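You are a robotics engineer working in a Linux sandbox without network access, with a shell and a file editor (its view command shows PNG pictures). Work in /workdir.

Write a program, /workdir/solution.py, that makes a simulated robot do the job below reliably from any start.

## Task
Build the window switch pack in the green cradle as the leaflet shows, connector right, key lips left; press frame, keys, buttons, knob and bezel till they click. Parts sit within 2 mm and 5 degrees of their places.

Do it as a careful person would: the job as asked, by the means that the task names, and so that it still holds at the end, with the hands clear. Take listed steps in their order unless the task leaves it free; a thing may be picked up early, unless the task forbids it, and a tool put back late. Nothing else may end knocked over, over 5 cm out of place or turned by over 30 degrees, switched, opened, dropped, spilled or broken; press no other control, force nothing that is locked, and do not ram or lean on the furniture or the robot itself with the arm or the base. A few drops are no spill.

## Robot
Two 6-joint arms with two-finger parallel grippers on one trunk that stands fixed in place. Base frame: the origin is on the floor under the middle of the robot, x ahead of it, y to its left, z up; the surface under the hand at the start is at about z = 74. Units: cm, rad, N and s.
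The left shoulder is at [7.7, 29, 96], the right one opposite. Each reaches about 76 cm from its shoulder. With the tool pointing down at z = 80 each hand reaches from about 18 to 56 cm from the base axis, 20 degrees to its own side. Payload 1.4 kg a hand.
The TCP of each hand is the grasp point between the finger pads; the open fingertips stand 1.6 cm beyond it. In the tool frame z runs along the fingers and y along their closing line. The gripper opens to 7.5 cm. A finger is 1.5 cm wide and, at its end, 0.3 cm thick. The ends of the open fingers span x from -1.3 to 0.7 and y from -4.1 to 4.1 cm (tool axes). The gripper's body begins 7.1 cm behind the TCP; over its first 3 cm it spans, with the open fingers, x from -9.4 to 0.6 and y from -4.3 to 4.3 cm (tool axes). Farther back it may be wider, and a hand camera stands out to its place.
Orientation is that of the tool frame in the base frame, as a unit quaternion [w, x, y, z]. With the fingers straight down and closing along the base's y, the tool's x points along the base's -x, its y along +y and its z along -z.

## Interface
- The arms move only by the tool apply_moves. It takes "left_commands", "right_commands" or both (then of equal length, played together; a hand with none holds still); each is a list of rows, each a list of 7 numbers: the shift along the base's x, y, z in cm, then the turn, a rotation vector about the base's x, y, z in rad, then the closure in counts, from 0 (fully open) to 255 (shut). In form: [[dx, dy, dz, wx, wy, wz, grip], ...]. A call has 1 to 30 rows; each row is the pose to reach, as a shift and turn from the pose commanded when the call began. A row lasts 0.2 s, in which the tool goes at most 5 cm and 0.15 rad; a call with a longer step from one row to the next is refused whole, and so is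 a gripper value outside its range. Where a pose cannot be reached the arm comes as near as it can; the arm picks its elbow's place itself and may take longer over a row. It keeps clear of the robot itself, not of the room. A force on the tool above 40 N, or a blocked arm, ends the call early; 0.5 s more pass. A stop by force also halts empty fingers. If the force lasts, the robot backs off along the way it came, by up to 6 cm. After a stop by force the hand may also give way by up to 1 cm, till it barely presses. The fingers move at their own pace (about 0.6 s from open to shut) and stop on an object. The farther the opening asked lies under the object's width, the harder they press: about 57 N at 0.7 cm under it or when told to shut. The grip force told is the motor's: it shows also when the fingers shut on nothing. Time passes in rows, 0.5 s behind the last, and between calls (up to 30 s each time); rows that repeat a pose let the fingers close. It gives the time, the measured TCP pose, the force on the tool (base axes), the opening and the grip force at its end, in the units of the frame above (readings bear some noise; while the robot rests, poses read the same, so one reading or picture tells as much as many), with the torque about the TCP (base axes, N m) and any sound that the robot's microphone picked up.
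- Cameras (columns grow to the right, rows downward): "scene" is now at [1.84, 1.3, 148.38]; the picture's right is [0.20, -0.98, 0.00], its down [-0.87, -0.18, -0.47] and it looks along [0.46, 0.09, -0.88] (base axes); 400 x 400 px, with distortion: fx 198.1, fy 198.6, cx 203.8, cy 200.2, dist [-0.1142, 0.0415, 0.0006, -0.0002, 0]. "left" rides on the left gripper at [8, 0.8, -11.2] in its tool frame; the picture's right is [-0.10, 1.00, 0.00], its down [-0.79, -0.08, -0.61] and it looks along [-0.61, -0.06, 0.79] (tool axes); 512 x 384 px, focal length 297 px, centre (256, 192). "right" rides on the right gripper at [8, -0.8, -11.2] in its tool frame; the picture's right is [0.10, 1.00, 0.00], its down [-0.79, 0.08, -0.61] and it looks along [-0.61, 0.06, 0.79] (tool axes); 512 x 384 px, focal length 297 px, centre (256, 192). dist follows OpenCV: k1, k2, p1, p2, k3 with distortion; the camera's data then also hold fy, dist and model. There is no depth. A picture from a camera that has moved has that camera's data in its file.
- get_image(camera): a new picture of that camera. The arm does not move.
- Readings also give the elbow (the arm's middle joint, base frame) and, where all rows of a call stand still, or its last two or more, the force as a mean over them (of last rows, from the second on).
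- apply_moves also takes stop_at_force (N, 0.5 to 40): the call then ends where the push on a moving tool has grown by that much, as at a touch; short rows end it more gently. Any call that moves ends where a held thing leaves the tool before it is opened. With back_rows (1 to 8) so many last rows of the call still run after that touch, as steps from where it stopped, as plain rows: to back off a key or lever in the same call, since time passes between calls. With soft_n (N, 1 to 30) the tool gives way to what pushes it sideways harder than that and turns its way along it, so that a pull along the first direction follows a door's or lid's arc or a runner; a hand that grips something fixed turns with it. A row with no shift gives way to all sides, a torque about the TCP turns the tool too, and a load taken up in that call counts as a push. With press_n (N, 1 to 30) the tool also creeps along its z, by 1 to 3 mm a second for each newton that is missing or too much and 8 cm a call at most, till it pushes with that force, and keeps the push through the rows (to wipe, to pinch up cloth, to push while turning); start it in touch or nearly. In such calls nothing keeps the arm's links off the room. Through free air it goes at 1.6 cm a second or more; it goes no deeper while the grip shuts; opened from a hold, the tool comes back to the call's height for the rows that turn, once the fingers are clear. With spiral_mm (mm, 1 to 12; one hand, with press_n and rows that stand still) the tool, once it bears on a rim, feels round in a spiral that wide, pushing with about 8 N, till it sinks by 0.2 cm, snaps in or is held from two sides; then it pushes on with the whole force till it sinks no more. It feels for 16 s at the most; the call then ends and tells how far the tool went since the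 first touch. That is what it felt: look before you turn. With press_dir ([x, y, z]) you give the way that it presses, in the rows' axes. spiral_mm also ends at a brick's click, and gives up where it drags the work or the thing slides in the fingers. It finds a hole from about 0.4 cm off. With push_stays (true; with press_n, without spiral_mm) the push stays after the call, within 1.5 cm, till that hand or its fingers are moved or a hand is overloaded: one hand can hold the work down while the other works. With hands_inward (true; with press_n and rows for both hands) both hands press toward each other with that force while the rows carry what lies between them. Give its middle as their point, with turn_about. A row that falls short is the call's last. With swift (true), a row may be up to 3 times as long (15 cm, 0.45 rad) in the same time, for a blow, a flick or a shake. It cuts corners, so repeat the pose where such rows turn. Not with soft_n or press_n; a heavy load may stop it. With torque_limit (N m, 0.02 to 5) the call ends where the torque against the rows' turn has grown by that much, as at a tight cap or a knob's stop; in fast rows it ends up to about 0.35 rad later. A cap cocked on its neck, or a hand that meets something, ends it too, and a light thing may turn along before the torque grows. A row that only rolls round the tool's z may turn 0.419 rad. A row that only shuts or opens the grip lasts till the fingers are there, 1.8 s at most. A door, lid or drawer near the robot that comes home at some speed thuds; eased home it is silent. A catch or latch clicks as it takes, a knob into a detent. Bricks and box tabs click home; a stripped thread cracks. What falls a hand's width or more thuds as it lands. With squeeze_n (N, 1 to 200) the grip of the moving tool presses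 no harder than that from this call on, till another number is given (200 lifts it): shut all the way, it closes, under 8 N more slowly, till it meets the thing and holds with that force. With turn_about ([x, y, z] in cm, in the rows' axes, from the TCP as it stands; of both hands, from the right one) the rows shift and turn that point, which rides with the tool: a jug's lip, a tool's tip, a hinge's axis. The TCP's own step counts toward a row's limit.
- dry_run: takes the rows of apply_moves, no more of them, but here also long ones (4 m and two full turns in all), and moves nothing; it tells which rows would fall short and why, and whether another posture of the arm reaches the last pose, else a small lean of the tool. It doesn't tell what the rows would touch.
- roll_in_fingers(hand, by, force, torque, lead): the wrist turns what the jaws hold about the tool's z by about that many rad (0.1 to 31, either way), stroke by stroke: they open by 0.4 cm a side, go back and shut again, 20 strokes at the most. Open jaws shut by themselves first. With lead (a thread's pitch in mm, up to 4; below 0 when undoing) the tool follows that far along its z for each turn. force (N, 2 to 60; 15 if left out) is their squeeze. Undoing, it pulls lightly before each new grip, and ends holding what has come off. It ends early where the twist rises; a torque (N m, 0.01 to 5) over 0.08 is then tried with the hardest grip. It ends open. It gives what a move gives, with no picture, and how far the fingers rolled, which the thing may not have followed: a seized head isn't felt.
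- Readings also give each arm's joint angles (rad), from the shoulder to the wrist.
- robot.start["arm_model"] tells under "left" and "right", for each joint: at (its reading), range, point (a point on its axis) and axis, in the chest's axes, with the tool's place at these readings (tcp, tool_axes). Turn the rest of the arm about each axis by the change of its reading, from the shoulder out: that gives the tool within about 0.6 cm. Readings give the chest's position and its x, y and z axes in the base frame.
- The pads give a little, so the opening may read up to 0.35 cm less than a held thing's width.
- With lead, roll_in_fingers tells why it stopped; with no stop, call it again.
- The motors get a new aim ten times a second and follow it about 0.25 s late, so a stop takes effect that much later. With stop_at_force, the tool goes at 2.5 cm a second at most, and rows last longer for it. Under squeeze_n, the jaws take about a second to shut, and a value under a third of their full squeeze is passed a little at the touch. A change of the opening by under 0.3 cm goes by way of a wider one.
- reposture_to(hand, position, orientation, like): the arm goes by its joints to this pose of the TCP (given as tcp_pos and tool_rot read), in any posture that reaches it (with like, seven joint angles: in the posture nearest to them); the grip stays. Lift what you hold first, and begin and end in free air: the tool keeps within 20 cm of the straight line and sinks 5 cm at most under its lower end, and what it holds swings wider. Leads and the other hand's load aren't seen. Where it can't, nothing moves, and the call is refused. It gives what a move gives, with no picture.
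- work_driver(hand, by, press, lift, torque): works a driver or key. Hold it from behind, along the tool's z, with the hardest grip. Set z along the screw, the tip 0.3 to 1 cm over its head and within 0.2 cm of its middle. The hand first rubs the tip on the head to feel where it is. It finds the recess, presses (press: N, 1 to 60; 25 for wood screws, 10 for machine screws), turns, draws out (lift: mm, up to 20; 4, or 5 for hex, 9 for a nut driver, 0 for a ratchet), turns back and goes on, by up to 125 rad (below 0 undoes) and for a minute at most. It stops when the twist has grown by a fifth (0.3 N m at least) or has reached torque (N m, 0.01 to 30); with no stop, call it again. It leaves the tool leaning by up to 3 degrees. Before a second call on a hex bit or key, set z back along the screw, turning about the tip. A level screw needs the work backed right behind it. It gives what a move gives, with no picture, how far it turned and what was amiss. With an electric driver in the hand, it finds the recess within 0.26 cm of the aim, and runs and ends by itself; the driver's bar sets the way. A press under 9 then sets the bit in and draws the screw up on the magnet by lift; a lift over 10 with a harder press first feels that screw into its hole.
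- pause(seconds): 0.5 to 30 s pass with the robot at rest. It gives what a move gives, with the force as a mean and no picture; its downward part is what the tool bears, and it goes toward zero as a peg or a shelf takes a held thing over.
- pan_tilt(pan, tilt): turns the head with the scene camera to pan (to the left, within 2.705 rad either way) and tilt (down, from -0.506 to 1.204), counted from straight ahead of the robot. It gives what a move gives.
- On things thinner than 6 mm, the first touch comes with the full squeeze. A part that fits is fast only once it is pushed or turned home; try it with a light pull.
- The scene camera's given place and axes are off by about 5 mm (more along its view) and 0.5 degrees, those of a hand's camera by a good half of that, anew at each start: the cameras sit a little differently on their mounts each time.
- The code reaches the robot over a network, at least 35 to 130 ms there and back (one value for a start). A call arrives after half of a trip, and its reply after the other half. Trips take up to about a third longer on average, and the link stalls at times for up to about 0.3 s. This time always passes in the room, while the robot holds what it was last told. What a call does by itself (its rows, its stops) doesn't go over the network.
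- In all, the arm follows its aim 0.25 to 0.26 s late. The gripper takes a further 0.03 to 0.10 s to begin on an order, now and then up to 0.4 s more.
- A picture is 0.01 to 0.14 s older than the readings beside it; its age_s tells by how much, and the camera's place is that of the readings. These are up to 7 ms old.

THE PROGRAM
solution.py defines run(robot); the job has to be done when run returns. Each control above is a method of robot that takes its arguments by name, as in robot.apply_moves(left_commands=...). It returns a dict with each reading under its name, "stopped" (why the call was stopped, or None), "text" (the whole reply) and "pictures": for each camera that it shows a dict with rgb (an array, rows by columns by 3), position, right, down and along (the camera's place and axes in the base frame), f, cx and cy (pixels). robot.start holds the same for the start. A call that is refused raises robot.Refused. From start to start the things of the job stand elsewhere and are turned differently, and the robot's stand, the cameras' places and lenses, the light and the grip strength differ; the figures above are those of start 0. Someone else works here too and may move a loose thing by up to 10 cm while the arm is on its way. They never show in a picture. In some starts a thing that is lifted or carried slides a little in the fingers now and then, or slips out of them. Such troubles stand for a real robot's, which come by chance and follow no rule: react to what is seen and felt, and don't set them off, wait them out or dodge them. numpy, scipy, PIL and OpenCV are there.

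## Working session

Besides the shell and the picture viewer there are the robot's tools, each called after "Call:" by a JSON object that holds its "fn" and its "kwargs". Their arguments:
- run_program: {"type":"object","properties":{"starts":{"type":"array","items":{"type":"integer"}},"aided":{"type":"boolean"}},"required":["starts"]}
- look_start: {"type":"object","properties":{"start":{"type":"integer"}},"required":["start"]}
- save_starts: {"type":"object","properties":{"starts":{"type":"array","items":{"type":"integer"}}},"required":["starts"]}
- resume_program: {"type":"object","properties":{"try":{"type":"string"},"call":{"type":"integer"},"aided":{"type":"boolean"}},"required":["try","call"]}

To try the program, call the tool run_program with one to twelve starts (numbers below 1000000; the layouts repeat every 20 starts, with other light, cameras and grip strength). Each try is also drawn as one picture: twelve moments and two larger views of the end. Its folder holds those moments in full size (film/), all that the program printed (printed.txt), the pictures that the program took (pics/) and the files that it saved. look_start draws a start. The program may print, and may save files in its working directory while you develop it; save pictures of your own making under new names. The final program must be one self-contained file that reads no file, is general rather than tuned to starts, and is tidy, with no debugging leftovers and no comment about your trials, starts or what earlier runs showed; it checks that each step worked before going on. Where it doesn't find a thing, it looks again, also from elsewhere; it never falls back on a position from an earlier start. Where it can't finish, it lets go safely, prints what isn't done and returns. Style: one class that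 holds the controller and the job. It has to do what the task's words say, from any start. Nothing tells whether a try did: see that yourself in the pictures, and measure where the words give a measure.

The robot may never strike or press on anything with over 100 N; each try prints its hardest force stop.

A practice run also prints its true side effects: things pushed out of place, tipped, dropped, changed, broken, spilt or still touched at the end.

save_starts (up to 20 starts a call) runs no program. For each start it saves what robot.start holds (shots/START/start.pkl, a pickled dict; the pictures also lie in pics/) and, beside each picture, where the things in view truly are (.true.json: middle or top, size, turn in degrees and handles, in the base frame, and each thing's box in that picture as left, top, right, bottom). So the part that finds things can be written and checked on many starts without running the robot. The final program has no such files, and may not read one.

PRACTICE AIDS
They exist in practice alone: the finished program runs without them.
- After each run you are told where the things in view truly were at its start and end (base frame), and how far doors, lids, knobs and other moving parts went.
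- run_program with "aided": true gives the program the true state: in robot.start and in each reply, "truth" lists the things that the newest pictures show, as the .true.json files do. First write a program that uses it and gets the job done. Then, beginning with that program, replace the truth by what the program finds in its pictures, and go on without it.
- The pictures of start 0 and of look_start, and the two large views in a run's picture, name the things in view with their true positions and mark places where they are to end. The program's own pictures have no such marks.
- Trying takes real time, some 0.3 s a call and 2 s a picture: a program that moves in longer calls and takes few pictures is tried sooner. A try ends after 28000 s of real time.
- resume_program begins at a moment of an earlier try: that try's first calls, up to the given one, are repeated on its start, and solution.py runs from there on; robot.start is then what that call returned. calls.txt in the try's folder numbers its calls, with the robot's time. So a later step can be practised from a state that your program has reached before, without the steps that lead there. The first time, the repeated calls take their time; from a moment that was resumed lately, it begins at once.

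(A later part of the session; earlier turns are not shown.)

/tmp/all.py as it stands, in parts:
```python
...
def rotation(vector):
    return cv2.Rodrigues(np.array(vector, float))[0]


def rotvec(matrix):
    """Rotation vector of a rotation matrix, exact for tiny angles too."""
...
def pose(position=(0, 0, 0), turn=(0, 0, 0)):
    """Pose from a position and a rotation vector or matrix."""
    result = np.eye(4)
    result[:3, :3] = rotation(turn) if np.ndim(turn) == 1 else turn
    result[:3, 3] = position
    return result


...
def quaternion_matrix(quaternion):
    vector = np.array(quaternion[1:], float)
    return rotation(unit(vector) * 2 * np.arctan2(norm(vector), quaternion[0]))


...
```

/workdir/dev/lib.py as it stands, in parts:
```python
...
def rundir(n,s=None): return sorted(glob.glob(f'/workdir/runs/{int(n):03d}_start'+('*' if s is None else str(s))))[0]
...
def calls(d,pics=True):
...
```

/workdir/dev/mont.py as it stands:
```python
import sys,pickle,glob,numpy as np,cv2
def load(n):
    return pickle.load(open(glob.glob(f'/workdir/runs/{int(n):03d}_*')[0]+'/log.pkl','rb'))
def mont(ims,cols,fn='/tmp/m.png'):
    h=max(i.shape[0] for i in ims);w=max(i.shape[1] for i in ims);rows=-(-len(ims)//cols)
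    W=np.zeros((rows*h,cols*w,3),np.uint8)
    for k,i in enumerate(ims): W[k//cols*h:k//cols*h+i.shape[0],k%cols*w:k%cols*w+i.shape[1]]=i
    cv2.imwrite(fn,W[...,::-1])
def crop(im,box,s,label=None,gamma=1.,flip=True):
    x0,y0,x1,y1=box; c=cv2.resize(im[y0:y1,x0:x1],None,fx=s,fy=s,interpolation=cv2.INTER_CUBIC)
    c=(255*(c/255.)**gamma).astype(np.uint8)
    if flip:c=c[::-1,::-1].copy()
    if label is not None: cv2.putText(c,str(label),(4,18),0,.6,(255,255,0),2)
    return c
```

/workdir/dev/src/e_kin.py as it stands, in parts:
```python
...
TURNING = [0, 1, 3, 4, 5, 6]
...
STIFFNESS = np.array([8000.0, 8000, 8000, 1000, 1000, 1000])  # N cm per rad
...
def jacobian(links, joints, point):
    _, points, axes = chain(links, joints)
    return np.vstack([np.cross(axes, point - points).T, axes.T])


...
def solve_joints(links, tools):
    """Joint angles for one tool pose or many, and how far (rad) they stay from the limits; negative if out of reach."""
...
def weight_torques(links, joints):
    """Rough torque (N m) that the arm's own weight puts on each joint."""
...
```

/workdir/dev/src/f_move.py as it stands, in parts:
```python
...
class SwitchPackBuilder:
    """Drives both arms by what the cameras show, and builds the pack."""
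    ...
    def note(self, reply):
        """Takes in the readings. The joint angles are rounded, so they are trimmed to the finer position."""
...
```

View /tmp/m.png

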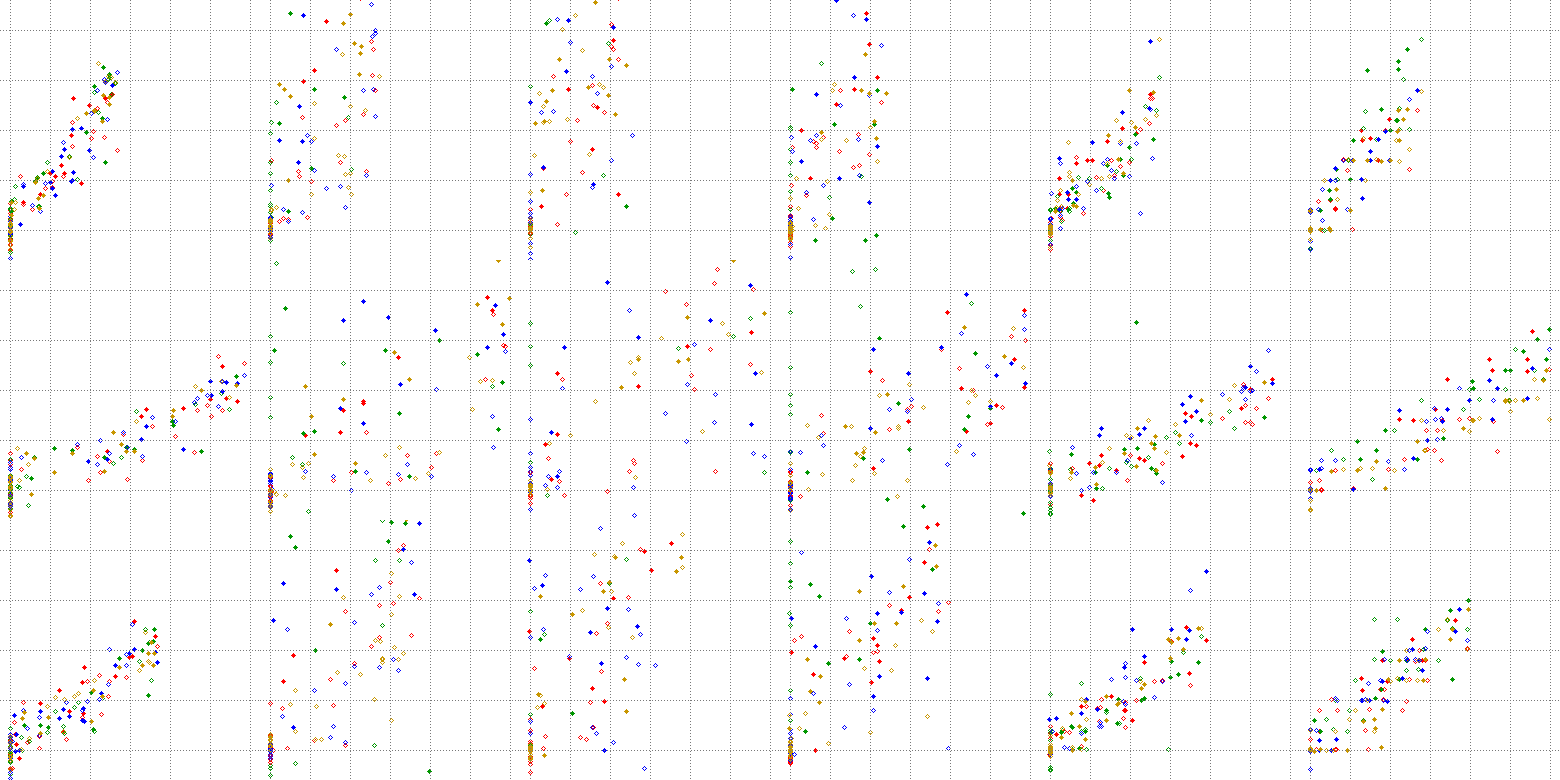

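```bash
cd /workdir/dev; cat > k8.py <<'E'
from lib import *
np.set_printoptions(precision=1)
for s in (20,21):
    C=calls(rundir(11,s),False);b=SwitchPackBuilder(Record(start=C[0][2]));R={'left':[],'right':[]}
    for i,c in enumerate(C):
        if c[0]=='reposture_to':
            a=b.arms[c[1]['hand']=='right'];a.aim=pose(c[1]['position'],quaternion_matrix(c[1]['orientation']));b.note(c[2])
        if c[0]=='apply_moves':
            a=b.arms['right_commands' in c[1]];r=c[1][a.name+'_commands'][-1];a.aim=pose(a.aim[:3,3]+r[:3],rotation(r[3:6])@a.aim[:3,:3]);b.note(c[2])
            J=jacobian(a.links,a.joints,np.array(c[2][a.name+'_tcp_pos']));F=np.r_[c[2][a.name+'_ft_force'],np.array(c[2][a.name+'_torque'])*100]
            lag=solve_joints(a.links,a.aim)[0]-a.joints
            if i+1<len(C) and C[i+1][0]=='mark': R[a.name].append((lag*1e3,-J.T@F/STIFFNESS*1e3,C[i+1][1],a.joints,weight_torques(a.links,a.joints)))
    for h,r in R.items():
        A=np.array([x[0] for x in r]);B=np.array([x[1] for x in r]);print(s,h,r[0][3],r[0][4])
        for j in range(3): print('   j',j,np.polyfit(A[6:,j],B[6:,j],1).round(2)*[10,1],np.array([(B-A)[k:k+9,j].mean() for k in range(0,126,9)]))
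        if h=='left' and s==20:
            for x in r[6:60:3]: m=x[2];print('  ex',(m['sg']*(m['ex']+1e-4)*1e3)[1:4],'dq',(m['dq']*1e3)[1:4],'lag',x[0][1:4],'torq',x[1][1:3])
E
python3 k8.py
```

```text
20 left [ 0.5  0.8  1.5  0.5  1.6 -0. ] [ 0.  11.7  5.4  0.5 -0.   0. ]
   j 0 [2.7 0.2] [-2.1  1.1  1.5  1.7  0.8  1.   0.3  0.1  1.6  1.1  0.   0.6  2.9 -2.5]
   j 1 [ 0.9 -1.6] [-3.7  2.1  6.7  2.8  1.1  3.3  6.1  5.8 -1.2  7.3  8.2  9.9  2.4  1.5]
   j 2 [7.4 0.6] [ 0.6  5.2  7.2 -0.1  4.  -2.5 -3.1 -4.1  3.9 -0.3 -2.6  5.   2.6 -0.3]
  ex [  0.  -10.3   0. ] dq [ -0.  -20.5   0.4] lag [-0.2 -9.2 -0.3] torq [ -8.8 -12.5]
  ex [13.3 -5.2  1.6] dq [26.3 -8.9 10. ] lag [ 18.  -15.7  10. ] torq [-10.8 -22.9]
  ex [ 8.   0.  -3.5] dq [23.5  0.6 -8.6] lag [ 15.7  -0.3 -13.3] torq [ 1.2 -4.6]
  ex [-13.1  10.6   0. ] dq [-18.   18.9  -1.6] lag [-26.9  11.5   1.8] torq [ 4.6 19.1]
  ex [  7.2 -11.1   0. ] dq [ 20.9 -17.    1. ] lag [ 17.4 -13.5  -0.9] torq [ -6.9 -23. ]
  ex [-4.2  0.   0. ] dq [-11.3   0.9  -0.1] lag [-24.7  -0.7   0.2] torq [ 3.  15.4]
  ex [-0.2  0.   0. ] dq [-7.   1.  -0.9] lag [-25.   -0.7   1. ] torq [ 2.1 16.3]
  ex [0. 0. 0.] dq [-0.1  0.5  1.5] lag [-0.2 -0.3 -1.4] torq [-2.3 -4.8]
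  ex [ 0.   0.  10.1] dq [ 0.3 -0.3 18.6] lag [-0.6  0.6 10. ] torq [ 0.5 -1.6]
  ex [-13.3   0.   -0.2] dq [-13.9   0.6  -4.5] lag [-30.8  -0.4 -13.3] torq [-2.9  7.7]
  ex [-9.5 -8.   0. ] dq [-10.9 -12.5  -1.5] lag [-30.2 -14.7   1.6] torq [-10.8  -1.8]
  ex [-1.7  0.  -8.8] dq [-1.1  0.1 -6.4] lag [-32.4   0.1 -20.7] torq [-10.   -2.1]
  ex [ 0.  -3.5  0. ] dq [-0.  -0.5 -0.5] lag [ -0.2 -22.3   0.6] torq [-8.9 -9. ]
  ex [0. 0. 0.] dq [-0.2 -0.1 -0. ] lag [-0.1  0.3  0.1] torq [-0.   0.2]
  ex [ 0.  -3.  -8.6] dq [  0.6 -15.4  -9.6] lag [ -0.9  -7.1 -17.5] torq [ -7.6 -11.8]
  ex [-12.8   0.  -11.6] dq [-18.8   0.4 -12.8] lag [-25.9  -0.1 -17.5] torq [-12.   -1.8]
  ex [0.  0.  8.2] dq [-0.1  0.1 14.1] lag [-0.2  0.2 12.9] torq [-1.4 -3.3]
  ex [-2.4  0.   9.6] dq [-1.1 -0.4 21.6] lag [-33.2   0.7   6.3] torq [-5.1  1. ]
20 right [0.7 1.4 0.4 1.3 1.6 0.1] [ 0.  14.4  5.5  0.1 -0.   0. ]
   j 0 [4.1 0. ] [-2.4 -0.6 -0.  -0.3 -3.   2.8  0.9  0.4  1.9 -0.3 -1.7  0.5  0.1  0.8]
   j 1 [1.1 0.1] [ 4.6 -3.3 -2.  -6.3  4.2 -4.7  4.2 -3.9  0.1 -2.6  0.3  5.5  3.9 -3. ]
   j 2 [-0.4 -0.5] [ 37.1 -15.3  18.2  -0.7  -5.7  33.8 -14.8  17.5   3.6   9.7   0.7  -1.5   7.6   6.8]
21 left [ 0.8  1.1  0.9  0.8  1.4 -0.5] [ 0.  13.9  5.8  0.4  0.1 -0. ]
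   j 0 [3.9 0. ] [-1.6  1.1 -0.9  1.1 -0.9 -0.8 -0.5 -0.   2.6 -2.4  0.9 -0.9 -0.6 -2.5]
   j 1 [-0.  -1.7] [ -2.3  11.3  13.3   5.   11.7   4.4   6.7   4.3  -3.2   3.6  11.9  -0.1   8.5 -13.1]
   j 2 [5.9 0.9] [  7.1  -1.1   3.9   5.8  -2.8   5.9   3.9   6.8  -2.3   0.6   5.5   0.4   6.4 -11.7]
21 right [ 0.5  0.8  1.4  0.8  1.6 -0.1] [ 0.  11.7  5.2  0.2  0.  -0. ]
   j 0 [ 3.5 -0.5] [ 1.5 -1.5  0.5 -0.3 -0.7 -0.5 -2.1 -0.8  0.7 -0.1 -0.6 -1.  -0.7 -1.5]
   j 1 [ 1.3 -0.8] [-3.5 14.   4.8  6.2 10.4  2.3  4.4  3.7  3.1  3.9 -2.7  7.3 -1.8 -1.1]
   j 2 [9.  0.3] [ 2.7  3.4  2.3 -3.6  4.2 -1.2 -3.1  3.  -1.1  4.3 -3.4  1.4 -0.4 -1. ]
```

```bash
cd /workdir/dev; cat > k9.py <<'E'
from lib import *
M=[c[1] for s in (20,21) for c in calls(rundir(11,s),False) if c[0]=='mark' and c[1]['tag']=='step' and (s,c[1]['arm'])!=(20,'right')]
for j,o in ((1,[2]),(2,[1]),(3,[2])):
  for kind in range(3):
    for sg in (1,-1):
        print(j,kind,sg,' '.join(f"{e*1e3:.0f}:{d*1e3:.0f}" for e,d in sorted((m['ex'][j],m['dq'][j]*sg) for m in M if m['kind']==kind and m['sg'][j]==sg and not m['sg'][o].any())))
E
python3 k9.py
```

```text
1 0 1 2:5 3:13 4:12 4:9 4:24 8:23 8:24 9:21 11:19 11:16 13:25
1 0 -1 0:4 0:7 0:2 2:1 2:2 2:1 2:1 4:5 4:2 4:11 10:4 10:4 12:12 12:14 13:19 13:23 13:20 13:14 13:20
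1 1 1 4:5 9:6 9:8 9:8 9:17 11:3 12:9 12:19 12:7 12:9 15:17 16:23 17:11 26:19 28:18 28:25 30:19
1 1 -1 2:-1 3:3 4:2 10:-0 10:2 13:1 15:1 16:1 18:1 20:2 20:1 20:2 26:11 28:11 29:14 29:14
1 2 1 0:13 2:7 2:17 3:2 3:9 8:13 15:26 17:23 19:23
1 2 -1 0:-0 8:1 8:7 8:2 8:4 9:0 9:7 9:1 9:14 13:5 13:11 14:11 14:16 14:11 14:9 14:9 16:9 16:8 16:20 16:15 17:10 19:15 20:24
2 0 1 1:2 2:11 5:14 5:21 7:14 8:8 10:13 13:26
2 0 -1 1:7 1:12 3:12 3:15 3:1 3:21 5:11 6:24 6:11 6:29 8:14 8:15 8:4 9:15 10:16 10:21 11:24
2 1 1 3:6 4:14 10:21 11:10 14:10 14:15 20:14 23:24 24:27 28:20 28:7 28:16 28:12 28:25 29:33 29:18
2 1 -1 2:0 3:0 4:10 4:11 4:-1 10:-0 13:13 13:0 13:3 20:5 20:19 20:11 23:22 24:17 28:13 28:4 28:20 29:3
2 2 1 -0:12 -0:19 1:15 2:-1 5:14 8:12 9:9 9:16 9:-0 9:5 12:24 15:18 15:35 19:19
2 2 -1 1:8 1:16 2:0 2:12 2:1 2:17 7:14 8:5 8:2 8:17 9:17 9:22 9:8 11:19 12:9 14:12 14:20 19:18
3 0 1 3:14 4:10 8:14 8:15 10:21 10:22 10:3 10:19 11:9 11:8 11:15
3 0 -1 0:4 0:9 1:2 2:3 2:4 3:8 3:9 3:9 4:9 5:2 6:15 9:5 9:6 11:13 11:18
3 1 1 10:2 10:14 22:16 22:6 22:20 28:13 28:13 28:25 29:11
3 1 -1 1:-1 1:4 2:0 4:2 4:4 4:6 11:2 13:-1 15:1 15:11 17:8 21:4 22:9 23:9 25:7 25:12 25:9 28:15 29:12 29:15
3 2 1 0:10 0:13 3:-0 3:10 9:11 11:14 17:7 17:22 17:21 18:20 18:18
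3 2 -1 0:-0 0:1 1:-0 1:11 5:1 7:7 7:12 10:2 11:10 13:10 17:20 18:12
```

```bash
cd /workdir/dev; cat > k9.py <<'E'
from lib import *
S=[]
for s in (20,21):
    C=calls(rundir(11,s),False)
    for h in('left','right'):
        if (s,h)==(20,'right'):continue
        M=[dict(c[1],q=np.array(C[i-1][2][h+'_joint angles'])[TURNING],t=C[i-1][2]['time']) for i,c in enumerate(C) if c[0]=='mark' and c[1]['tag']=='step' and c[1]['arm']==h]
        last=np.zeros(6)
        for a,m in zip(M,M[1:]): last=np.where(a['sg']!=0,a['sg'],last); m['prev']=a['sg'];m['last']=last;m['set']=len(S);m['pk']=a['kind']
        S.append(M[1:])
M=sum(S,[]);ims=[]
for j in range(6):
    m_=[m for m in M if m['sg'][j]];y=np.array([m['dq'][j]*m['sg'][j]*1e3 for m in m_])
    A=np.array([[*(np.eye(3)[m['kind']]),*(np.eye(3)[m['kind']]*m['ex'][j]*1e3),m['sg'][j],m['prev'][j]*m['sg'][j],abs(m['prev'][j]),m['last'][j]*m['sg'][j],*(m['sg']*m['sg'][j]*(np.arange(6)!=j)),*(np.abs(m['sg'])*(np.arange(6)!=j))] for m in m_])
    x=np.linalg.lstsq(A,y,rcond=None)[0];r=y-A@x;print(j,'sd',r.std().round(1),'c',x[:3].round(1),'slope',x[3:6],'sg,prev,|prev|,last',x[6:10].round(1),'cross',x[10:16].round(1),x[16:].round(1))
    q=np.array([m['q'][j]-m['dq'][j] for m in m_]);st=np.array([m['set'] for m in m_]);sg=np.array([m['sg'][j] for m in m_]);t=np.array([m['t'] for m in m_])
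    for nm,rr in(('sym',r),('asym',r*sg)):
        dq=np.abs(q[:,None]-q);same=(st[:,None]==st)&~np.eye(len(q),dtype=bool);P=rr[:,None]*rr/rr.var();dt=np.abs(t[:,None]-t)
        print('    ',nm,'corr by dq',np.array([P[same&(dq>=a)&(dq<b)].mean() for a,b in((0,.0015),(.0015,.004),(.004,.008),(.008,.014),(.014,.025))]),'by t',np.array([P[same&(dt>=a)&(dt<b)].mean() for a,b in((0,2),(2,5),(5,15))]))
E
python3 k9.py
```

```text
0 sd 1.7 c [0.8 0.6 0.6] slope [0.98 0.33 0.51] sg,prev,|prev|,last [ 0.   0.6 -0.3 -0.6] cross [-0.   0.1  0.2  0.   0.1 -0.1] [ 0.   0.3  0.1 -0.5 -0.   0.4]
     sym corr by dq [ 0.04  0.01  0.03 -0.01  0.02] by t [-0.18  0.04  0.  ]
     asym corr by dq [0.03 0.04 0.07 0.05 0.07] by t [0.19 0.07 0.01]
1 sd 4.4 c [4.8 0.1 3.4] slope [1.   0.5  0.88] sg,prev,|prev|,last [ 4.8  0.1 -0.3 -0.1] cross [ 0.7 -0.   0.8  0.2 -0.5  0. ] [ 1.5 -0.   1.  -0.2  0.2 -0.3]
     sym corr by dq [ 0.06 -0.02  0.03 -0.    0.02] by t [0.06 0.04 0.02]
     asym corr by dq [-0.01 -0.04  0.03  0.02 -0.04] by t [0.13 0.06 0.03]
2 sd 6.6 c [10.5  4.7  7.1] slope [0.96 0.52 0.86] sg,prev,|prev|,last [ 1.7 -0.9 -2.3  0.1] cross [-0.5  0.7  0.   0.8  0.7 -0.9] [-0.  -0.2 -0.  -0.4 -0.3  0.9]
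     sym corr by dq [-0.01 -0.03  0.03 -0.   -0.01] by t [-0.05 -0.03 -0.  ]
     asym corr by dq [-0.02  0.03  0.01  0.01  0.02] by t [ 0.24 -0.08  0.04]
3 sd 4.3 c [6.4 2.3 5.6] slope [0.69 0.42 0.51] sg,prev,|prev|,last [ 1.2  0.8  0.8 -0.7] cross [ 0.7 -0.4  0.7  0.  -0.   0.5] [ 0.2  0.1  0.   0.  -0.8 -0.5]
     sym corr by dq [ 0.01  0.   -0.01  0.05  0.03] by t [-0.14  0.01  0.01]
     asym corr by dq [ 0.04 -0.    0.01  0.01  0.01] by t [ 0.01  0.1  -0.03]
4 sd 2.0 c [ 1.8 -0.   0.1] slope [0.78 0.38 0.62] sg,prev,|prev|,last [ 0.4 -0.1 -0.3 -0.3] cross [-0.  -0.  -0.3 -0.2  0.  -0. ] [ 0.1 -0.  -0.1  0.4  0.   0.1]
     sym corr by dq [ 0.11  0.06  0.09  0.05 -0.07] by t [0.1  0.02 0.05]
     asym corr by dq [0.08 0.1  0.05 0.02 0.07] by t [0.06 0.05 0.07]
5 sd 1.8 c [ 1.6  0.2 -0. ] slope [0.75 0.38 0.67] sg,prev,|prev|,last [ 0.3  0.5 -0.2 -0.6] cross [-0.1  0.2  0.  -0.1  0.1 -0. ] [ 0.2  0.   0.1 -0.3 -0.1  0. ]
     sym corr by dq [0.07 0.07 0.04 0.04 0.04] by t [ 0.05 -0.04  0.02]
     asym corr by dq [0.13 0.1  0.09 0.11 0.08] by t [0.09 0.21 0.12]
```

```bash
cd /workdir/dev; cat > k10.py <<'E'
from lib import *
M=[]
for s in (20,21):
    C=calls(rundir(11,s),False)
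    for h in('left','right'):
        if (s,h)==(20,'right'):continue
        ch=lambda r:np.r_[np.array(r['chest position'])-[0,0,96],rotvec(np.array(r['chest axes']).T)*100]
        M+=[dict(c[1],ch=ch(C[i-1][2]),ch0=ch(C[i-3][2])) for i,c in enumerate(C) if c[0]=='mark' and c[1]['tag']=='step' and c[1]['arm']==h and C[i-3][0]=='apply_moves']
R=np.full((len(M),6),np.nan)
for j in range(6):
    I=[i for i,m in enumerate(M) if m['sg'][j]];m_=[M[i] for i in I];y=np.array([m['dq'][j]*m['sg'][j]*1e3 for m in m_])
    A=np.array([[*(np.eye(3)[m['kind']]),*(np.eye(3)[m['kind']]*m['ex'][j]*1e3),m['sg'][j]] for m in m_])
    R[I,j]=(y-A@np.linalg.lstsq(A,y,rcond=None)[0])*A[:,-1]
X=np.c_[R,[m['ch'] for m in M],[m['ch0'] for m in M]]
print(np.ma.corrcoef(np.ma.masked_invalid(X).T).filled(0)[:6])
print(np.array([m['ch'] for m in M[:8]]))
E
python3 k10.py
```

```text
[[ 1.    0.23 -0.11 -0.03  0.33  0.43 -0.28 -0.28 -0.28  0.    0.    0.   -0.28 -0.28 -0.28  0.    0.    0.  ]
 [ 0.23  1.   -0.67  0.66 -0.    0.06 -0.05 -0.05 -0.05  0.    0.    0.   -0.05 -0.05 -0.05  0.    0.    0.  ]
 [-0.11 -0.67  1.   -0.63  0.   -0.13 -0.07 -0.07 -0.07  0.    0.    0.   -0.07 -0.07 -0.07  0.    0.    0.  ]
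 [-0.03  0.66 -0.63  1.   -0.1  -0.04  0.12  0.12  0.12  0.    0.    0.    0.12  0.12  0.12  0.    0.    0.  ]
 [ 0.33 -0.    0.   -0.1   1.    0.25 -0.03 -0.03 -0.03  0.    0.    0.   -0.03 -0.03 -0.03  0.    0.    0.  ]
 [ 0.43  0.06 -0.13 -0.04  0.25  1.   -0.34 -0.34 -0.34  0.    0.    0.   -0.34 -0.34 -0.34  0.    0.    0.  ]]
[[-0.01 -0.01 -0.02  0.    0.    0.  ]
 [-0.01 -0.01 -0.02  0.    0.    0.  ]
 [-0.01 -0.01 -0.02  0.    0.    0.  ]
 [-0.01 -0.01 -0.02  0.    0.    0.  ]
 [-0.01 -0.01 -0.02  0.    0.    0.  ]
 [-0.01 -0.01 -0.02  0.    0.    0.  ]
 [-0.01 -0.01 -0.02  0.    0.    0.  ]
 [-0.01 -0.01 -0.02  0.    0.    0.  ]]
```

```bash
cd /workdir/dev; cat > k11.py <<'E'
from lib import *
M=[]
for s in (20,21):
    C=calls(rundir(11,s),False);b=SwitchPackBuilder(Record(start=C[0][2]))
    for i,c in enumerate(C):
        if c[0]=='reposture_to':
            a=b.arms[c[1]['hand']=='right'];a.aim=pose(c[1]['position'],quaternion_matrix(c[1]['orientation']));b.note(c[2])
        if c[0]=='apply_moves':
            a=b.arms['right_commands' in c[1]];rows=c[1][a.name+'_commands'];r=rows[-1];old=a.aim;a.aim=pose(a.aim[:3,3]+r[:3],rotation(r[3:6])@a.aim[:3,:3]);t0=b.reply['time'];b.note(c[2])
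            if i+1<len(C) and C[i+1][0]=='mark' and C[i+1][1]['tag']=='step' and (s,a.name)!=(20,'right'):
                M.append(dict(C[i+1][1],row=np.array(rows[1][:6]),ab=old[:3,3]+rows[1][:3],Ji=np.linalg.inv(jacobian(a.links,a.joints,a.aim[:3,3])),set=(s,a.name),dt=c[2]['time']-t0))
print(np.unique([round(m['dt'],1) for m in M],return_counts=True)); print(M[0]['Ji'][:,:3]*100)
R=np.full((len(M),6),0.)
for j in range(6):
    I=[i for i,m in enumerate(M) if m['sg'][j]];m_=[M[i] for i in I];y=np.array([m['dq'][j]*m['sg'][j]*1e3 for m in m_])
    A=np.array([[*(np.eye(3)[m['kind']]),*(np.eye(3)[m['kind']]*m['ex'][j]*1e3),m['sg'][j]] for m in m_])
    R[I,j]=(y-A@np.linalg.lstsq(A,y,rcond=None)[0])*A[:,-1]
for key in('row','ab'):
  for st in sorted({m['set'] for m in M}):
    I=[i for i,m in enumerate(M) if m['set']==st];r=R[I,2]-.6*R[I,1]-.6*R[I,3]
    for ax in range(2):
        x=np.array([M[i][key][ax] for i in I]);f=np.arange(1,25,.05);P=np.abs(np.exp(2j*np.pi*f[:,None]*x)@r)**2/(r@r);print(key,st,ax,f[P.argmax()].round(2),P.max().round(1))
E
python3 k11.py
```

```text
(array([1.1, 1.2, 1.3, 1.4, 1.5, 1.6, 1.7]), array([ 22, 197,  24, 106,   5,   4,   2]))
[[-0.99 -1.92  0.  ]
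 [ 3.27 -1.68 -1.62]
 [-5.82  2.98 -1.44]
 [ 2.56 -1.3   3.06]
 [-0.43 -0.84 -0.  ]
 [-0.89 -1.73  0.  ]]
row (20, 'left') 0 14.2 7.1
row (20, 'left') 1 16.7 5.7
row (21, 'left') 0 14.75 4.8
row (21, 'left') 1 1.45 5.0
row (21, 'right') 0 21.7 4.9
row (21, 'right') 1 15.65 4.5
ab (20, 'left') 0 3.55 8.0
ab (20, 'left') 1 13.5 4.5
ab (21, 'left') 0 24.55 5.4
ab (21, 'left') 1 20.75 5.1
ab (21, 'right') 0 23.0 4.1
ab (21, 'right') 1 14.0 9.9
```

```bash
cd /workdir/dev; cat ../runs/009_start1/log.txt | cut -c1-90
```

```text
1797976281.02332
init [ 2.  3. -0.  0.  1.  2.] [-0.7 -0.3 -1.5]
step1 [ 1.  1.  7. -5. -1.  2.] [-1.1  0.2 -2. ]
step2 [ 1. -1.  7. -4.  1.  5.] [-0.9 -0.2 -1.2]
step3 [-1.  3.  5. -2. -1.  3.] [-0.9  0.8 -2.2]
step4 [ 1.  1.  3.  0. -2.  1.] [-1.   0.5 -0.9]
step5 [-0. -1. 10. -7. -4. -1.] [-1.3  0.4 -2. ]
step6 [-0. -2. 11. -9. -0.  2.] [-0.8  0.3 -1.4]
step7 [ 3.  8.  9. -8.  3. -0.] [-2.4  0.5 -6.3]
step8 [ 1.  8.  7. -6.  3. -2.] [-1.6  1.  -5. ]
step9 [ 1.  6.  5. -4.  2.  1.] [-1.1  1.1 -3.7]
step10 [ 1.  4.  5. -2.  2.  1.] [-1.3  1.2 -3. ]
step11 [-1.  2. 11. -6. -0. -1.] [-2.   1.5 -3.5]
step12 [-0.  2.  9. -5. -0.  2.] [-1.9  0.9 -3.4]
step13 [-0.  2.  7. -3. -0.  2.] [-1.6  0.8 -2.9]
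step14 [-0.  1.  5. -1. -2. -0.] [-1.1  0.9 -1.7]
step15 [ 3.  5.  3. -1.  4.  3.] [-1.9  0.1 -3. ]
j1 [ 5.  2.  3. -1.  6.  5.] [-1.4 -0.1 -1.8]
j1 [ 5.  7.  3. -3.  6.  5.] [-2.1  0.1 -3.8]
j1 [ 5.  4.  3. -3.  6.  5.] [-1.8 -0.1 -2.7]
j1 [ 5.  1.  5. -3.  6.  5.] [-1.4 -0.6 -1.8]
j1 [ 5.  2.  5. -6.  6.  5.] [-1.4 -0.4 -2.5]
j1 [ 5.  9.  5. -4.  6.  5.] [-2.6  0.4 -5.9]
j1 [ 5.  6.  7. -6.  6.  5.] [-2.4  0.  -4.7]
j4 [ 5.  6.  7. -6.  3.  5.] [-2.6 -0.4 -4.8]
j4 [ 5.  8.  7. -4.  2.  5.] [-2.9 -0.6 -4.9]
j4 [ 5.  8.  7. -4. -1.  5.] [-3.3 -1.  -5. ]
j4 [ 3. 10.  7. -4. -4.  5.] [-3.4 -0.8 -5.6]
j4 [ 5.  8.  7. -6. -2.  5.] [-3.4 -0.8 -5.6]
j4 [ 5. 10.  7. -6. -1.  5.] [-3.4 -0.7 -5.6]
j4 [ 5. 10.  7. -6.  1.  5.] [-3.4 -0.7 -5.7]
1797976305.8403137
```

```bash
cd /workdir/dev; cat > k9.py <<'E'
from lib import *
M=[dict(c[1],set=(s,c[1]['arm'])) for s in (20,21) for c in calls(rundir(11,s),False) if c[0]=='mark' and c[1]['tag']=='step' and (s,c[1]['arm'])!=(20,'right')]
for j in (0,3,4,5):
  for kind in range(3):
    m_=[m for m in M if m['sg'][j] and m['kind']==kind];y=np.array([m['dq'][j]*m['sg'][j]*1e3 for m in m_]);x=np.array([m['ex'][j]*1e3 for m in m_])
    e=np.linspace(0,(14,30,20)[kind],5);print(j,kind,' '.join(f'{(a+b)/2:.0f}: {y[(x>=a)&(x<b)].mean():.1f}±{y[(x>=a)&(x<b)].std():.1f} |' for a,b in zip(e,e[1:])))
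print('still',[np.percentile([abs(m['dq'][j])*1e3 for m in M if not m['sg'][j]],[50,90,98]).round(1) for j in range(6)])
E
python3 k9.py
```

```text
0 0 2: 3.1±1.4 | 5: 4.9±1.7 | 9: 9.0±2.6 | 12: 13.2±2.1 |
0 1 4: 2.4±1.4 | 11: 3.6±1.4 | 19: 6.1±1.7 | 26: 9.7±1.9 |
0 2 2: 1.9±1.7 | 8: 4.3±1.7 | 12: 7.1±1.9 | 18: 10.0±1.4 |
3 0 2: 6.0±3.7 | 5: 9.5±5.7 | 9: 12.5±5.6 | 12: 11.9±3.6 |
3 1 4: 4.2±2.6 | 11: 6.1±3.7 | 19: 10.7±5.0 | 26: 12.5±5.2 |
3 2 2: 6.4±5.3 | 8: 9.7±3.7 | 12: 11.3±4.2 | 18: 14.7±6.2 |
4 0 2: 3.5±2.1 | 5: 4.9±1.9 | 9: 7.9±2.4 | 12: 11.5±3.9 |
4 1 4: 2.1±1.8 | 11: 3.8±1.7 | 19: 7.0±1.8 | 26: 9.8±1.8 |
4 2 2: 2.2±1.6 | 8: 4.6±1.7 | 12: 7.2±2.3 | 18: 11.4±2.7 |
5 0 2: 2.6±1.9 | 5: 5.8±2.8 | 9: 8.1±1.4 | 12: 10.5±2.4 |
5 1 4: 1.2±1.1 | 11: 4.2±2.1 | 19: 7.4±2.2 | 26: 9.9±2.5 |
5 2 2: 1.6±1.9 | 8: 4.9±2.2 | 12: 8.4±1.7 | 18: 12.2±1.3 |
still [array([0.8, 2.2, 2.9]), array([0.6, 1.4, 2.1]), array([0.5, 3.4, 5.9]), array([0.6, 2. , 3.7]), array([0.3, 1.8, 2.1]), array([0.1, 1.9, 2. ])]
```

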